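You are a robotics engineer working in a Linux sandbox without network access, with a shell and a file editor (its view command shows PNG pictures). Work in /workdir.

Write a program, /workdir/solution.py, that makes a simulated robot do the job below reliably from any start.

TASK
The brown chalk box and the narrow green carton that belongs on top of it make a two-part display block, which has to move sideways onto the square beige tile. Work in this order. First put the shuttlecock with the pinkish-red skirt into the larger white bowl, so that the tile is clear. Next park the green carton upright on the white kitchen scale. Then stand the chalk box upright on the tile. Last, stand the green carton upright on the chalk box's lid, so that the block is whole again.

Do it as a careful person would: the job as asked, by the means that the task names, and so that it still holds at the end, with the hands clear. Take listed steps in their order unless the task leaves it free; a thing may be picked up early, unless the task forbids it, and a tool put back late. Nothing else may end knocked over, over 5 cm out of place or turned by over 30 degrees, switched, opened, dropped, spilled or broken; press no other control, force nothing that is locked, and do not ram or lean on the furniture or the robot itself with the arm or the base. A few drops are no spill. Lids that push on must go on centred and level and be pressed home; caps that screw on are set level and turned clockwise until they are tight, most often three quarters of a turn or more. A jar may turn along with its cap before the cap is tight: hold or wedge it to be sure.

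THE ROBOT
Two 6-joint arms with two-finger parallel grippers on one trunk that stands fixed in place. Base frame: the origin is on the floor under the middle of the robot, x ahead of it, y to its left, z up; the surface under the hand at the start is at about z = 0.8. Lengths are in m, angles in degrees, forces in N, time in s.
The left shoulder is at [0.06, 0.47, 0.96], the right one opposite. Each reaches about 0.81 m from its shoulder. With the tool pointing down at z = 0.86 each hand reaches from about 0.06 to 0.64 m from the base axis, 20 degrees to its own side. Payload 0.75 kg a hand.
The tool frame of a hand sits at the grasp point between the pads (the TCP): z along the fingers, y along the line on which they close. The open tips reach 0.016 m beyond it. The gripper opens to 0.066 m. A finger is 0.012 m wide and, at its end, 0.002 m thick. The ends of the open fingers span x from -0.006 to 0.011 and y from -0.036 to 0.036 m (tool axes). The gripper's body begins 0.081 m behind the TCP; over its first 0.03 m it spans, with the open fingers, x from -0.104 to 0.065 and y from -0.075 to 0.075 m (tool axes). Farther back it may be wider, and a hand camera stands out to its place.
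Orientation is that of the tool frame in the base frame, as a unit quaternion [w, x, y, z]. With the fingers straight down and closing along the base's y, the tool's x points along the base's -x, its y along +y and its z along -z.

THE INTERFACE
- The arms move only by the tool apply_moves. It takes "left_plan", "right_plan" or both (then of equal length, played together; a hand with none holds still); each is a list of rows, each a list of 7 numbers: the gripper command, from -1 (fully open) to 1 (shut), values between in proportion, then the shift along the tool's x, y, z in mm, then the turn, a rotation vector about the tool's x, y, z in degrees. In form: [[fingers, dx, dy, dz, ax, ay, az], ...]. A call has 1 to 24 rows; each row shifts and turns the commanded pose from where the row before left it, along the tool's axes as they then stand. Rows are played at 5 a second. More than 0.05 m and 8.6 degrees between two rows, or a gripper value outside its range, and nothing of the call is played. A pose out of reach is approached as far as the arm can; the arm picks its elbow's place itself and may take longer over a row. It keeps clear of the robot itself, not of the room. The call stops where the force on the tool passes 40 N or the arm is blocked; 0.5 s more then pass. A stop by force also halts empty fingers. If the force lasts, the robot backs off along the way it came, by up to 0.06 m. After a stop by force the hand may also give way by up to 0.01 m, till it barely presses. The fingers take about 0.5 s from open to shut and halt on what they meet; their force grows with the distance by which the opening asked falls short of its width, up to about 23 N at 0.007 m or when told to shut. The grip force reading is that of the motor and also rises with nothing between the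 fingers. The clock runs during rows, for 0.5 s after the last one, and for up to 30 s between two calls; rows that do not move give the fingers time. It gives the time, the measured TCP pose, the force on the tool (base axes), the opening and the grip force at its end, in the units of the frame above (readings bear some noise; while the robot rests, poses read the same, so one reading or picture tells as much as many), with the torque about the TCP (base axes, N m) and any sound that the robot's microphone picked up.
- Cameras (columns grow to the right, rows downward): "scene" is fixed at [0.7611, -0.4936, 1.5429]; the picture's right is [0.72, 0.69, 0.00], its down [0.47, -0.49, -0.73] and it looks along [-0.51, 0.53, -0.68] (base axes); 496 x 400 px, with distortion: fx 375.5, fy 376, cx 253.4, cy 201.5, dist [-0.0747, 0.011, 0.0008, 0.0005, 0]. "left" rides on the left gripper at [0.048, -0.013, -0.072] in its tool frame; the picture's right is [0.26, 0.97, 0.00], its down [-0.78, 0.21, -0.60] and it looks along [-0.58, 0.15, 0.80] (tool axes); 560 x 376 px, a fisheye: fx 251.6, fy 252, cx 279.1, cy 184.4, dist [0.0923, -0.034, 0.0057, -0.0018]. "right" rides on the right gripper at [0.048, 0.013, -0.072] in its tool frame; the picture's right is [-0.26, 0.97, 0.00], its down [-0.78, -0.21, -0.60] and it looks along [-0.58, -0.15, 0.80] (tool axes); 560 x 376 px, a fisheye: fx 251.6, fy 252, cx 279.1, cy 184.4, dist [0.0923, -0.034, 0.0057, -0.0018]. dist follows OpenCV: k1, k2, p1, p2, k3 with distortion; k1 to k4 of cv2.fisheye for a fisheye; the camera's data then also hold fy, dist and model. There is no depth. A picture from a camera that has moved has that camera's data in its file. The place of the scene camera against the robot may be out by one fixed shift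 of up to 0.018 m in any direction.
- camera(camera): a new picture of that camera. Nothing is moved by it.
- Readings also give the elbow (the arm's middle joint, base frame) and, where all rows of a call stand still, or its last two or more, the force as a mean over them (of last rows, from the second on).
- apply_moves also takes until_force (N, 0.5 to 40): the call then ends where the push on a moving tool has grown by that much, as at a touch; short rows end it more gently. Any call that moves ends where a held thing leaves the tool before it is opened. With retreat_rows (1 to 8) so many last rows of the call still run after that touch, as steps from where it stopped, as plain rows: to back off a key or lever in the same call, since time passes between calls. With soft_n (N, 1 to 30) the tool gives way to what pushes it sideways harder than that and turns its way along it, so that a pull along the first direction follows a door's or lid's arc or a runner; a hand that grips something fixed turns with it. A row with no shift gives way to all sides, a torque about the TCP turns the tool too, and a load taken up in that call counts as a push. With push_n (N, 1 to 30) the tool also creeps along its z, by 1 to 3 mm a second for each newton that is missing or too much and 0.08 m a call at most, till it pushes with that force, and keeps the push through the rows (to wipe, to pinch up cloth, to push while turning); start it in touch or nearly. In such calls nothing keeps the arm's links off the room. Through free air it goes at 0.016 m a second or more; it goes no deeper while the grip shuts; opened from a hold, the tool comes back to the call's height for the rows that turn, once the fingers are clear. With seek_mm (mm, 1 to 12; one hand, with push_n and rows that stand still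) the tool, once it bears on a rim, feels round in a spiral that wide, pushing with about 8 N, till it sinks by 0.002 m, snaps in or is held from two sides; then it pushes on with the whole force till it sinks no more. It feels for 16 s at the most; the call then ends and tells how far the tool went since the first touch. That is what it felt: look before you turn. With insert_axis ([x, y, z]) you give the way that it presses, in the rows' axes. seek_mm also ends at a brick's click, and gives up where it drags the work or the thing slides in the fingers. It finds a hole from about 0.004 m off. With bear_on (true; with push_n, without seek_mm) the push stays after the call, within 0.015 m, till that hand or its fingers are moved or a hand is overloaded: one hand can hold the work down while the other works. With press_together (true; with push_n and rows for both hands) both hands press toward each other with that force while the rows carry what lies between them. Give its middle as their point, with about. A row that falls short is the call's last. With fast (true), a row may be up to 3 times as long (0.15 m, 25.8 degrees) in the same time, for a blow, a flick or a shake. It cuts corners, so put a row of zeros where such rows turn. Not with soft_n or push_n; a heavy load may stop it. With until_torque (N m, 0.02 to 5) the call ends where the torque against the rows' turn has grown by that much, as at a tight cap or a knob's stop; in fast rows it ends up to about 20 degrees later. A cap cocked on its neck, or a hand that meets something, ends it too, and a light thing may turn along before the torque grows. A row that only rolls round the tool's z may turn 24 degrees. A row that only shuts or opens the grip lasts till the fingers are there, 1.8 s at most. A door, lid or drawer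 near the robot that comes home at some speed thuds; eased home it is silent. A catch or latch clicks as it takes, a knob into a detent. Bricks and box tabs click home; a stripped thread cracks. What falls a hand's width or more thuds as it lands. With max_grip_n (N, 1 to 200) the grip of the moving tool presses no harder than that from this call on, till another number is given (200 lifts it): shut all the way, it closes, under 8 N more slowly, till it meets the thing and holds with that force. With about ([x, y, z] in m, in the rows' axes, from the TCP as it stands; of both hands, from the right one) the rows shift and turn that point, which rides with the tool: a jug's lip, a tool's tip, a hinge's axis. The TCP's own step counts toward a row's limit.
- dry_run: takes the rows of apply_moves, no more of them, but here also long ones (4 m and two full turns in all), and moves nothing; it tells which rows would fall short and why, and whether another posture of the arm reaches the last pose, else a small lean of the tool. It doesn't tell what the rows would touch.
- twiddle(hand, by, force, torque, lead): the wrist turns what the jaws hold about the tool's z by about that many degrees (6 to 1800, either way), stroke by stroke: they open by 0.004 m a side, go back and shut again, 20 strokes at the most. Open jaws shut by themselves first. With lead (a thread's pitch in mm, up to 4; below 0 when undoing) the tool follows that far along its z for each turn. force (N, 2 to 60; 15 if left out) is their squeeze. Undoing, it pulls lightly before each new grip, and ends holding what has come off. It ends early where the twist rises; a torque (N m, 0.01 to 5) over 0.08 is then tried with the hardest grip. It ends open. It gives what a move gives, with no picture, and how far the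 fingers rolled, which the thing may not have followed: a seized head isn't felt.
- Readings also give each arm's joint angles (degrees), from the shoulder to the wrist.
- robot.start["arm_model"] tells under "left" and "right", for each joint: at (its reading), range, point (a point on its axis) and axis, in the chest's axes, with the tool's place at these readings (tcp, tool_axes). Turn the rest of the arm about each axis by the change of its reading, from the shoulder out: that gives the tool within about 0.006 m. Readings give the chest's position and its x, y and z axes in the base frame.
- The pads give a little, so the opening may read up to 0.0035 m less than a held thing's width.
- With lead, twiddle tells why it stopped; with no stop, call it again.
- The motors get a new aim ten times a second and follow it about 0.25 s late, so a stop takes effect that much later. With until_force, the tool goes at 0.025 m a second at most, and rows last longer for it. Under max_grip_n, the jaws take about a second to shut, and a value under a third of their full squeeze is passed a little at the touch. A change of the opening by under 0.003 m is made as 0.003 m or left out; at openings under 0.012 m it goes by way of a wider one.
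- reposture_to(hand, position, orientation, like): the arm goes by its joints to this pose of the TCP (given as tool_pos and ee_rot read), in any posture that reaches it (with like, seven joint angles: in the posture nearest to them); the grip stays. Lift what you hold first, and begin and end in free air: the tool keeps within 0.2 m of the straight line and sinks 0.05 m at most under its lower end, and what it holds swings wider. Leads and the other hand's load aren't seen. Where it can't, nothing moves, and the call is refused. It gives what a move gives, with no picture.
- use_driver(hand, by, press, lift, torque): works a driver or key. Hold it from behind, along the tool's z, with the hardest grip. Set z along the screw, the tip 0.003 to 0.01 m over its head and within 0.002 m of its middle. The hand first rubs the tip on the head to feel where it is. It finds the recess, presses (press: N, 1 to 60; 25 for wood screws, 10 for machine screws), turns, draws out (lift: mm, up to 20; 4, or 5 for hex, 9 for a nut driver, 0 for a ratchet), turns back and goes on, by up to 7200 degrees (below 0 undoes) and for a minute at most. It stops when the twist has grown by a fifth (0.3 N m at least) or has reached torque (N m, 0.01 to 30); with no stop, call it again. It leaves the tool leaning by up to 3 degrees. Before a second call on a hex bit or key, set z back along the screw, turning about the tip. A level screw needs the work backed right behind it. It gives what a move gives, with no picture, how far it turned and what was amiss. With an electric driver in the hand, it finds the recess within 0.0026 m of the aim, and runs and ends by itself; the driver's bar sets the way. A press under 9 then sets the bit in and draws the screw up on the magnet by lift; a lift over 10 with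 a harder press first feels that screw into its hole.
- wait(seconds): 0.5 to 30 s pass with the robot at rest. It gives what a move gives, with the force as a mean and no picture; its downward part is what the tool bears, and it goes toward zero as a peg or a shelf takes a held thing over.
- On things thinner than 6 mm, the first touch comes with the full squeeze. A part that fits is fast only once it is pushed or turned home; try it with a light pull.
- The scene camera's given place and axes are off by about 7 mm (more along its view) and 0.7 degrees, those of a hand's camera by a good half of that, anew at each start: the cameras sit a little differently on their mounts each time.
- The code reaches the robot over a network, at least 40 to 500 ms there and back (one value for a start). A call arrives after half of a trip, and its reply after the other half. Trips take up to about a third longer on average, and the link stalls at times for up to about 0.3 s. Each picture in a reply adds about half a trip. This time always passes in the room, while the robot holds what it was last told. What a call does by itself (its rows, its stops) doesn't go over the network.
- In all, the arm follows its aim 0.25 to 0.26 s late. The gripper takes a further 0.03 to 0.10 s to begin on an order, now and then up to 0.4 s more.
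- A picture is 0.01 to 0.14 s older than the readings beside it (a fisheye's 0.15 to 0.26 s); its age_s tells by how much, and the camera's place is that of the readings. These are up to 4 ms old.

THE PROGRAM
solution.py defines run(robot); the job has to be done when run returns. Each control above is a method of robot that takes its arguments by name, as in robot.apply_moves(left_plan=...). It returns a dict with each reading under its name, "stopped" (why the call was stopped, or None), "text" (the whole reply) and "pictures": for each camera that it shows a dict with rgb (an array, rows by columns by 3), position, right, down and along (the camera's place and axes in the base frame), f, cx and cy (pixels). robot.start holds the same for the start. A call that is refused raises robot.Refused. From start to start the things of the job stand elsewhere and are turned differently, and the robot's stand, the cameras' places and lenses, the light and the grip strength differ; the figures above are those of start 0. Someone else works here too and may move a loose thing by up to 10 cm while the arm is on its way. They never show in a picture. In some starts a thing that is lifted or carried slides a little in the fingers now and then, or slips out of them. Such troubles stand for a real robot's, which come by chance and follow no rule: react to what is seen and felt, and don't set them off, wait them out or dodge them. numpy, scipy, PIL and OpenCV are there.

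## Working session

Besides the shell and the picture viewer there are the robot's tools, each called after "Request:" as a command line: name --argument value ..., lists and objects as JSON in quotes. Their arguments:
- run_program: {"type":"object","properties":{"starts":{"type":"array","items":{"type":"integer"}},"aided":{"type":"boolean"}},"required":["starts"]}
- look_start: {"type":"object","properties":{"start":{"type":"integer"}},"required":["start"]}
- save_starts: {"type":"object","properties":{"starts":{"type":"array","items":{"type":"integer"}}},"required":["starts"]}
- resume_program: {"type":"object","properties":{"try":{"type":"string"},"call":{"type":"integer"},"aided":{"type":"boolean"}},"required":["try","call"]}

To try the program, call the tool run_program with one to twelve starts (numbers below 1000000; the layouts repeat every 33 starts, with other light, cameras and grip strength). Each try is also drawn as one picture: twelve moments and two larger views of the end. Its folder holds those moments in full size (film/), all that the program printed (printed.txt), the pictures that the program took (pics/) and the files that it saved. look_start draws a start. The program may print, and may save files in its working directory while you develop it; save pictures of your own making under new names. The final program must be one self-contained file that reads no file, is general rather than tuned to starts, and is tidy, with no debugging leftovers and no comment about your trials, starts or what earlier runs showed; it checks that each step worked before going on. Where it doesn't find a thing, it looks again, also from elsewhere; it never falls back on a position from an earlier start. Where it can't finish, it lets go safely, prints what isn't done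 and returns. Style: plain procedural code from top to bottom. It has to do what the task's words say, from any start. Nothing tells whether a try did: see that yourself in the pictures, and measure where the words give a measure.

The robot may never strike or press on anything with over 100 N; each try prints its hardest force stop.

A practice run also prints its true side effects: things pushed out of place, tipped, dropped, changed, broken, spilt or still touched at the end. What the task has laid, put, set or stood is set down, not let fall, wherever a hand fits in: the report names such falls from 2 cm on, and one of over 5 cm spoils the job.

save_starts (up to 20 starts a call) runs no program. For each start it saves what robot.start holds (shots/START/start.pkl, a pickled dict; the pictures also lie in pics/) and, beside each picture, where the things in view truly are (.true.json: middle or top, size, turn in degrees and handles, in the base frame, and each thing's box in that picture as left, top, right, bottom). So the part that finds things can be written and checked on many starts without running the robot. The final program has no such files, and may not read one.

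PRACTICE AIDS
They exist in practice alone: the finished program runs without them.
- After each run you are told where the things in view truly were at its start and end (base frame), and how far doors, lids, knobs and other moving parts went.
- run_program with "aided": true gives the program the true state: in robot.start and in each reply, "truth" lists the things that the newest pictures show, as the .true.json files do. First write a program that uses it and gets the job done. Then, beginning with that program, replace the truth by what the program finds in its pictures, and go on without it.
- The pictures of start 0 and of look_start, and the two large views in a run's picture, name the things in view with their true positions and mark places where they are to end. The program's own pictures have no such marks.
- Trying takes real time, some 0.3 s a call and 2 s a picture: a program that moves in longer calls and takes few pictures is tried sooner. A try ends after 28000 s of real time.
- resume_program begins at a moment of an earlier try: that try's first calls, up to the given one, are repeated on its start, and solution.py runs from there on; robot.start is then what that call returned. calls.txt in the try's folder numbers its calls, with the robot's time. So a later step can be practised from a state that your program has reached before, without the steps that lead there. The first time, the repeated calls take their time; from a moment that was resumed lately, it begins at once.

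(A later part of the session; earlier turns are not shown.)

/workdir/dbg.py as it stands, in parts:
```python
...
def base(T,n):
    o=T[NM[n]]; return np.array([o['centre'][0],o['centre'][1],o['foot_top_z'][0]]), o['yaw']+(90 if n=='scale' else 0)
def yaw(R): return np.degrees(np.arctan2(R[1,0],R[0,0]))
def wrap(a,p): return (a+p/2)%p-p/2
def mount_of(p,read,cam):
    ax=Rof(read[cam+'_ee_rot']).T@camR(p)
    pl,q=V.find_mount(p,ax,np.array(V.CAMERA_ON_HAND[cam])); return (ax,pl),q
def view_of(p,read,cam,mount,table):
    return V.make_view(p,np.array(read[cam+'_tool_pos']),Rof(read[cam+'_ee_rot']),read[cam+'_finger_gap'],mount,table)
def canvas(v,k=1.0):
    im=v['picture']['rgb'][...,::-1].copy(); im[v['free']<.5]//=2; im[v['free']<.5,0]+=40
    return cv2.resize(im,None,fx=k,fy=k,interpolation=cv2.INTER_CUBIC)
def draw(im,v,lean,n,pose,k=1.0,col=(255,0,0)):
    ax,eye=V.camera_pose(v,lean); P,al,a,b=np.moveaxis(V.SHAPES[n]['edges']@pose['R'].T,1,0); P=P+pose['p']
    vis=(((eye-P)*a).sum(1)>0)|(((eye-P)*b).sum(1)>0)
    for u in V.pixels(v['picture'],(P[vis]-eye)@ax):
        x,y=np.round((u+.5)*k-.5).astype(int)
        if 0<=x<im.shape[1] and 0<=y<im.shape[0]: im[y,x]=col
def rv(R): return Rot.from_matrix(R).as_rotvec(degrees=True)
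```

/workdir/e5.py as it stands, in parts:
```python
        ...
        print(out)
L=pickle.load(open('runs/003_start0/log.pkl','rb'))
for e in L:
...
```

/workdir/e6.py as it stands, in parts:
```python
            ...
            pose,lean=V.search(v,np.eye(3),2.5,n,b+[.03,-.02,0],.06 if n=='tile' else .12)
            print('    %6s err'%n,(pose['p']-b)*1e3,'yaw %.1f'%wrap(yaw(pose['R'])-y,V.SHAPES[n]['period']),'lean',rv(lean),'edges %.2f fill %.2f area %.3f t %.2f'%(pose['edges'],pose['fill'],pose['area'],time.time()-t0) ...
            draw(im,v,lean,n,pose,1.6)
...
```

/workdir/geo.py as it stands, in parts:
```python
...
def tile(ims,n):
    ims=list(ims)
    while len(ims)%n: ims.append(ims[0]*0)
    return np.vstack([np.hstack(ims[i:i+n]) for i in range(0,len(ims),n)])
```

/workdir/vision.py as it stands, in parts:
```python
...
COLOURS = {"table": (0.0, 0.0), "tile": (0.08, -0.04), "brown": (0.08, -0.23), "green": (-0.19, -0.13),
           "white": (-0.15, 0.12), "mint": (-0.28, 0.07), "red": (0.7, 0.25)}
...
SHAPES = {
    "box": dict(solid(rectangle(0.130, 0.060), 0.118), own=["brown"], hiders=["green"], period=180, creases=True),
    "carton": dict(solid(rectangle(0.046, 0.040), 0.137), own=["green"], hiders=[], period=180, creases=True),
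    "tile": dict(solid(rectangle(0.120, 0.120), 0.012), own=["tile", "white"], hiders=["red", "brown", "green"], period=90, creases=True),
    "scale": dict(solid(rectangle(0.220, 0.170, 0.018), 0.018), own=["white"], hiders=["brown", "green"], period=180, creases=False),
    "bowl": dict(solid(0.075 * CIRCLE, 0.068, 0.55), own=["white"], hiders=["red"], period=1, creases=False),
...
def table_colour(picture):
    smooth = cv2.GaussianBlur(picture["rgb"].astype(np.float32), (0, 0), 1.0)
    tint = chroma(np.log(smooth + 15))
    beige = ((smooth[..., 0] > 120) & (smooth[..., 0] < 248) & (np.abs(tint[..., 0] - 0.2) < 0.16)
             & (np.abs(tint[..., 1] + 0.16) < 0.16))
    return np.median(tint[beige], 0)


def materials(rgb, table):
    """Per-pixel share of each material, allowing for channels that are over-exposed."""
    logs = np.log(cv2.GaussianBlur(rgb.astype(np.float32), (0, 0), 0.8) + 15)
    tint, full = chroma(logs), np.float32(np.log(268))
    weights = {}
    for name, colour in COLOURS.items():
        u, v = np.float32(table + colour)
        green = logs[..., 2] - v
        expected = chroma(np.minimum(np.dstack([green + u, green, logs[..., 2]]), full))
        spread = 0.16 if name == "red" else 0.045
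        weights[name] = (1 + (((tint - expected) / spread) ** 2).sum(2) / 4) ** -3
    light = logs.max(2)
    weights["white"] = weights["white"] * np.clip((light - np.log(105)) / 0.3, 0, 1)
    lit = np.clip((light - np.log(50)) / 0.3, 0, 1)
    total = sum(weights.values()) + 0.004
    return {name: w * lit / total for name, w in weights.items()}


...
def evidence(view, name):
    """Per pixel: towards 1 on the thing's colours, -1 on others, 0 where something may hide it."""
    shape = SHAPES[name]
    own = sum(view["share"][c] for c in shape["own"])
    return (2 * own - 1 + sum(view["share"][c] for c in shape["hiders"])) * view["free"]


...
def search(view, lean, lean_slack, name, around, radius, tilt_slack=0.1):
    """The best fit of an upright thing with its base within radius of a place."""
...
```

View /workdir/v/a.png

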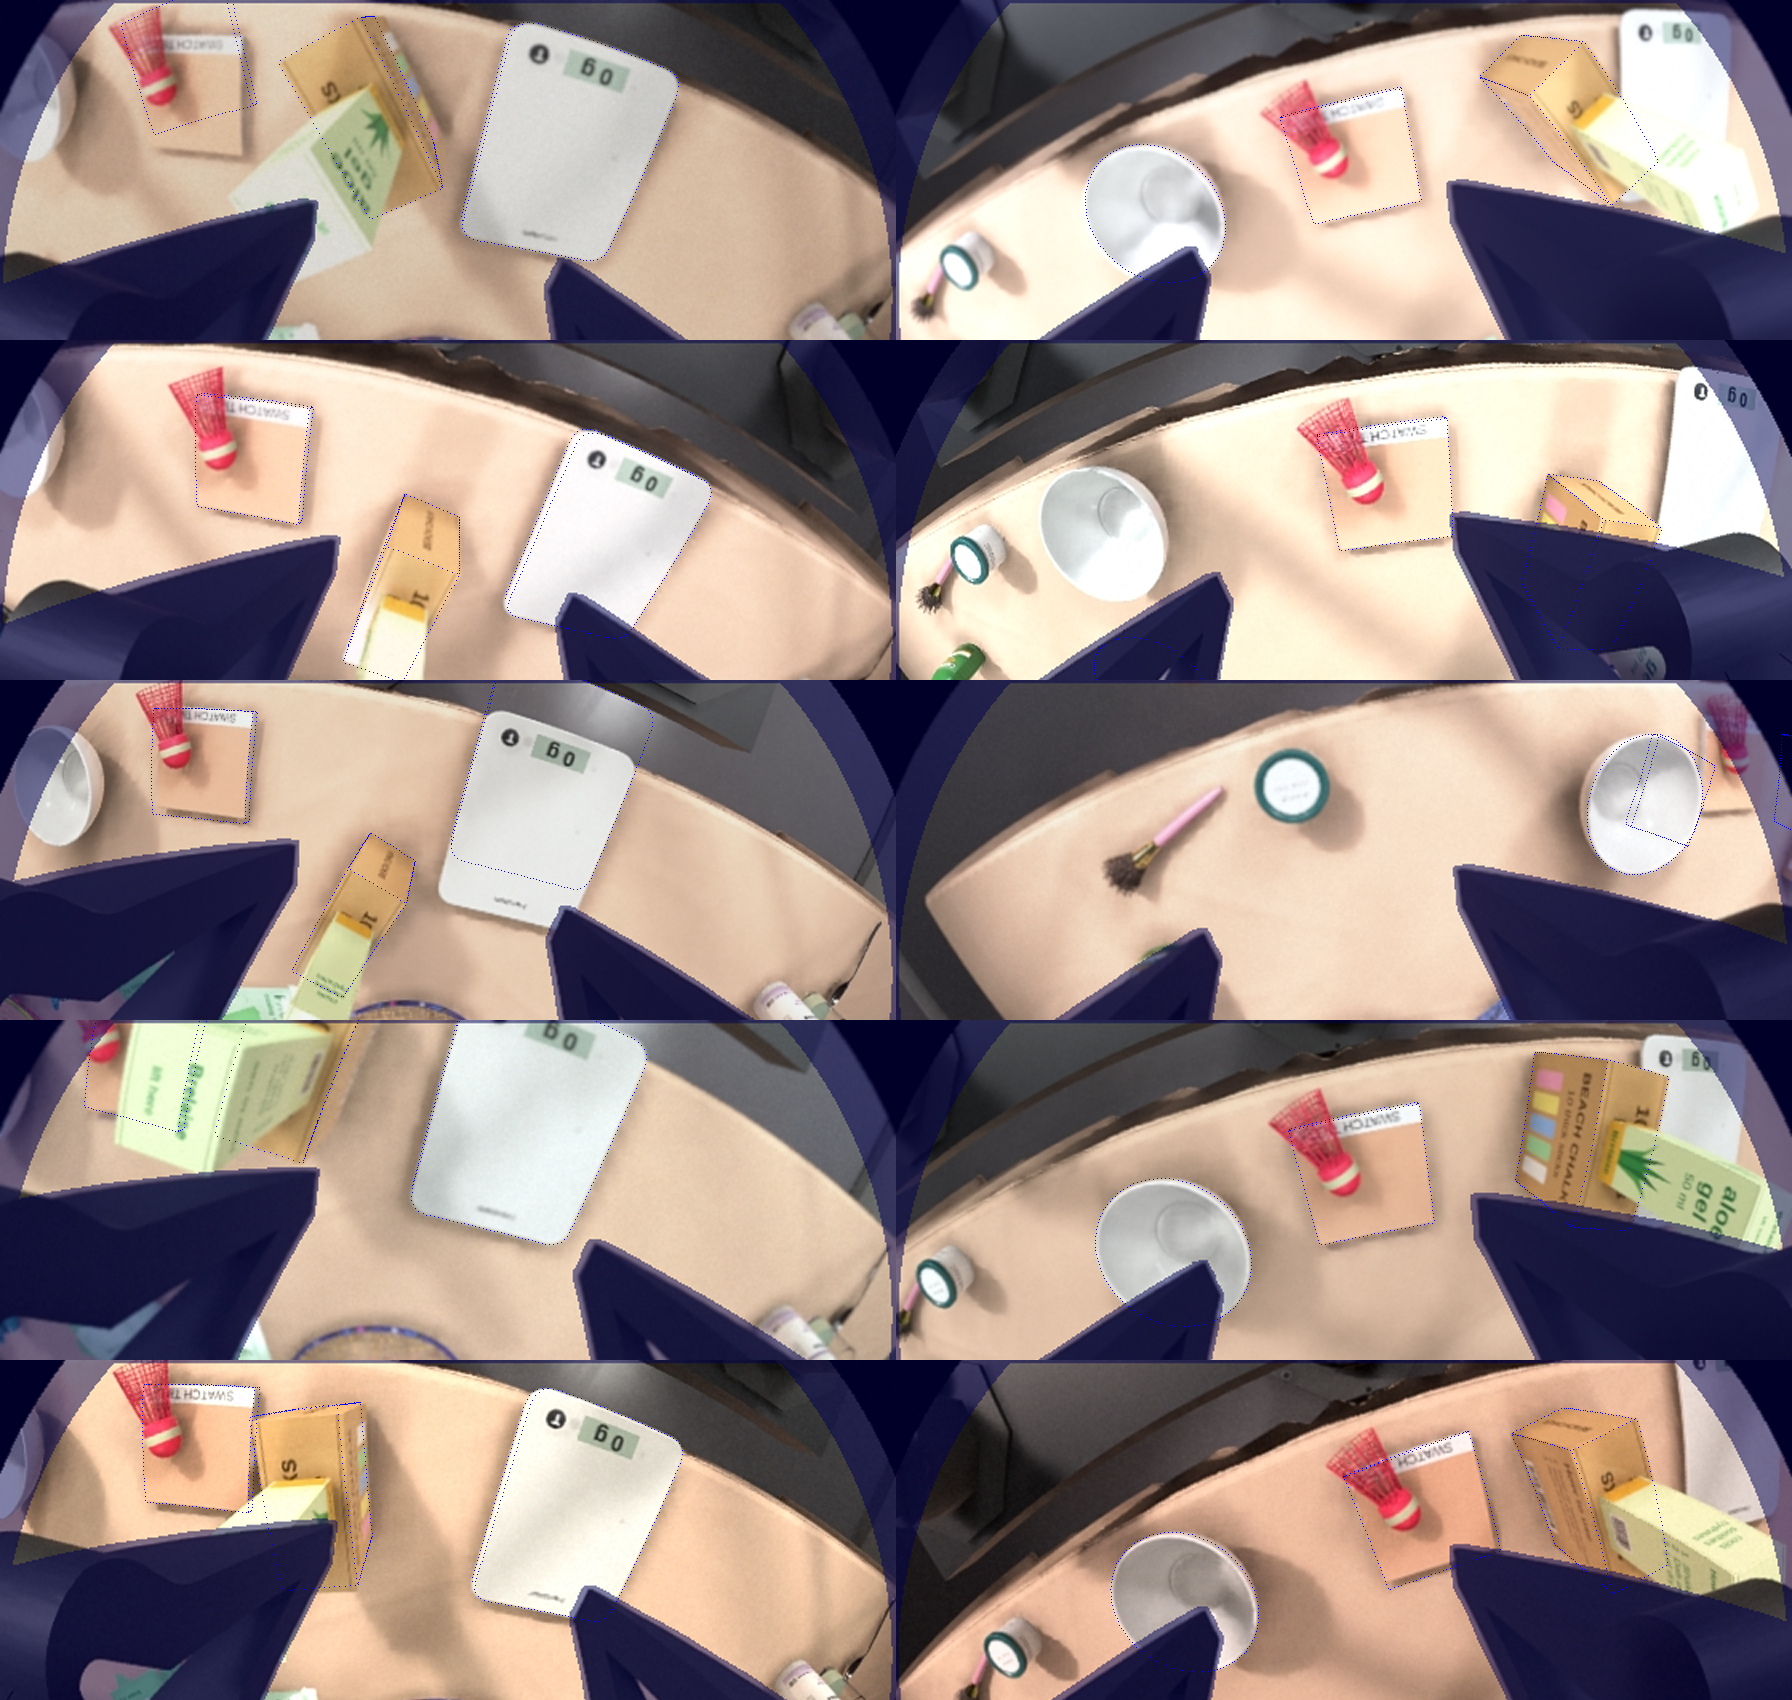

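```bash
cd /workdir; python3 - <<'E'
s=open('vision.py').read()
s=s.replace('''    light = logs.max(2)
    weights["white"] = weights["white"] * np.clip((light - np.log(105)) / 0.3, 0, 1)
    lit = np.clip((light - np.log(50)) / 0.3, 0, 1)
    total = sum(weights.values()) + 0.004
    return {name: w * lit / total for name, w in weights.items()}
''','''    light = logs.max(2)
    weights["white"] *= 2 * np.clip((light - np.log(125)) / 0.4, 0, 1)
    lit = np.clip((light - np.log(50)) / 0.3, 0, 1)
    return {name: w * lit for name, w in weights.items()}
''')
s=s.replace('''    own = sum(view["share"][c] for c in shape["own"])
    return (2 * own - 1 + sum(view["share"][c] for c in shape["hiders"])) * view["free"]
''','''    own, hiders, rest = (np.max([view["share"][c] for c in names] + [0 * view["free"]], 0) for names in
                         (shape["own"], shape["hiders"], set(COLOURS) - set(shape["own"] + shape["hiders"])))
    rest += 0.004
    return (own - rest) / (own + rest + np.maximum(hiders - np.maximum(own, rest), 0)) * view["free"]
''')
open('vision.py','w').write(s)
E
cat > e7.py <<'E'
from dbg import *
import sys
L=pickle.load(open(sys.argv[1]+'/log.pkl','rb')); pre=sys.argv[2].split(',')
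M={};TB={};ims=[]
WH={'ca':['carton'],'cb':['carton'],'bo':['box'],'sc':['scale','carton'],'bowl':['bowl'],'tile':['tile'],'obs':['tile'],'ti':['box'],'li':['box','carton'],'sh':['tile']}
for e in L:
    c=e['cam']
    if c=='scene': continue
    if c not in M: M[c],q=mount_of(e['pic'],e['read'],c); TB[c]=V.table_colour(e['pic']); print(c,M[c][1],q)
    if not any(e['tag'].startswith(p) for p in pre): continue
    v=view_of(e['pic'],e['read'],c,M[c],TB[c]); im=canvas(v)
    for n in WH.get(e['tag'].rstrip('0123456789'),['box','carton','scale'] if c=='left' else ['bowl','tile','box']):
        b,y=base(e['T'],n); t0=time.time()
        pose,lean=V.search(v,np.eye(3),2.5,n,b+[.01,-.01,0],.06 if n=='tile' else .11)
        print(e['tag'],c[0],'%6s err'%n,(pose['p']-b)*1e3,'yaw %.1f'%wrap(yaw(pose['R'])-y,V.SHAPES[n]['period']),'lean',rv(lean),'edges %.2f fill %.2f area %.3f t %.2f'%(pose['edges'],pose['fill'],pose['area'],time.time()-t0))
        draw(im,v,lean,n,pose)
    cv2.putText(im,e['tag']+' '+c,(5,366),0,0.7,(0,255,255),2); ims.append(im)
cv2.imwrite('v/a.png',tile(ims,3))
E
python3 e7.py runs/003_start0 survey,bowl1,bowl2,tile,obs,ca1,ca2,ca3,sc1,sc2,sc6,bo1,bo2,bo3,cb1,cb2,cb3
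```

```text
left [ 0.1 -0.  -0.1] 1.0
survey l    box err [ 6.4 18.8 -8.3] yaw 3.3 lean [ 0.2 -1.6  0. ] edges 0.67 fill 0.36 area 0.068 t 0.27
survey l carton err [60.6  0.7 -9.2] yaw 24.8 lean [-2.2 -6.8  0.1] edges 0.57 fill 0.31 area 0.037 t 0.17
survey l  scale err [16.8 14.7  1.4] yaw 3.5 lean [-0.6 -4.4  0. ] edges 1.00 fill 0.73 area 0.123 t 0.36
right [ 0.   0.  -0.1] 1.0
survey r   bowl err [-8.3 -6.2 -4.8] yaw -0.2 lean [ 1.1  2.1 -0. ] edges 1.00 fill 0.75 area 0.083 t 0.04
survey r   tile err [ 3.3 -3.8 -2.7] yaw -0.3 lean [1.4 0.4 0. ] edges 0.31 fill 0.04 area 0.057 t 0.13
survey r    box err [ 7.4 -6.9 -1.9] yaw 0.3 lean [ 1.3  0.5 -0. ] edges 0.64 fill 0.42 area 0.050 t 0.22
bowl1 r   bowl err [  0.5 -15.   -1.4] yaw -0.4 lean [-0.8  1.1 -0. ] edges 0.64 fill 0.32 area 0.288 t 0.04
bowl2 r   bowl err [ 0.1 -6.6 -2.7] yaw -0.2 lean [0.1 0.1 0. ] edges 0.75 fill 0.38 area 0.622 t 0.05
tile1 r   tile err [ 5.9 -4.4 -5. ] yaw -0.1 lean [ 1.7 -0.6  0. ] edges 0.56 fill 0.05 area 0.201 t 0.15
obs r   tile err [-48.5 -41.8  -1.6] yaw 0.3 lean [1.1 1.7 0. ] edges 0.26 fill -0.05 area 0.071 t 0.16
ca1 l carton err [ 1.7 11.8 -7.2] yaw 3.5 lean [ 2.5 -1.3  0. ] edges 0.67 fill 0.43 area 0.094 t 0.20
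ca2 l carton err [ 2.2  7.2 -3.4] yaw 3.3 lean [ 0.9 -2.7  0. ] edges 0.88 fill 0.56 area 0.165 t 0.20
ca3 l carton err [ 2.7  6.8 -3.8] yaw 3.8 lean [ 0.9 -2.5  0. ] edges 0.84 fill 0.80 area 0.231 t 0.19
sc1 l  scale err [ 1.5 -7.5 -3. ] yaw 3.4 lean [ 0.4 -2.4 -0. ] edges 0.62 fill 0.21 area 0.327 t 0.40
sc1 l carton err [-30.  70.   0.] yaw -28.0 lean [0. 0. 0.] edges 0.00 fill 0.98 area 14.684 t 0.17
sc1 r  scale err [-28.3 -80.8  -0.8] yaw 15.3 lean [-2.8  1.7 -0. ] edges 0.57 fill -0.01 area 0.046 t 0.37
sc1 r carton err [ -2.  -17.9  -0.5] yaw -2.3 lean [ 0.8 -0.1 -0. ] edges 0.78 fill 0.58 area 0.014 t 0.16
sc2 l  scale err [-2.9 -4.2 -2.5] yaw 4.1 lean [ 0.4 -2.3  0. ] edges 0.67 fill 0.39 area 0.383 t 0.37
sc2 l carton err [-30.  70.   0.] yaw -28.0 lean [0. 0. 0.] edges 0.00 fill 0.85 area 1.406 t 0.14
sc6 l  scale err [  2.4 -10.5  -0.4] yaw 3.3 lean [ 0.1 -2.3  0. ] edges 0.84 fill 0.42 area 0.325 t 0.36
sc6 l carton err [ 6.4  0.5 -5.6] yaw 2.6 lean [ 3.5 -1.7  0. ] edges 0.82 fill 0.53 area 0.114 t 0.22
bo1 l    box err [-0.9 14.7 -2.3] yaw 4.5 lean [-0.  -0.8  0. ] edges 0.95 fill 0.96 area 0.188 t 0.24
bo2 l    box err [ 0.7 11.3 -1.8] yaw 4.7 lean [ 0.4 -0.7  0. ] edges 0.92 fill 0.95 area 0.330 t 0.30
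bo3 l    box err [ 1.3 10.5 -1.4] yaw 4.7 lean [ 0.9 -0.6 -0. ] edges 0.88 fill 0.95 area 0.467 t 0.30
cb1 l carton err [13.  -9.5 -8.5] yaw 7.7 lean [-0.4 -4.7 -0. ] edges 0.89 fill 0.81 area 0.083 t 0.17
cb2 l carton err [ 4.1 -1.2  0.6] yaw 2.8 lean [ 3.8 -2.3 -0. ] edges 0.92 fill 0.88 area 0.163 t 0.18
cb3 l carton err [ 6.7 -4.2  3.2] yaw -0.3 lean [ 2.5 -3.2  0. ] edges 0.93 fill 0.57 area 0.238 t 0.18
```

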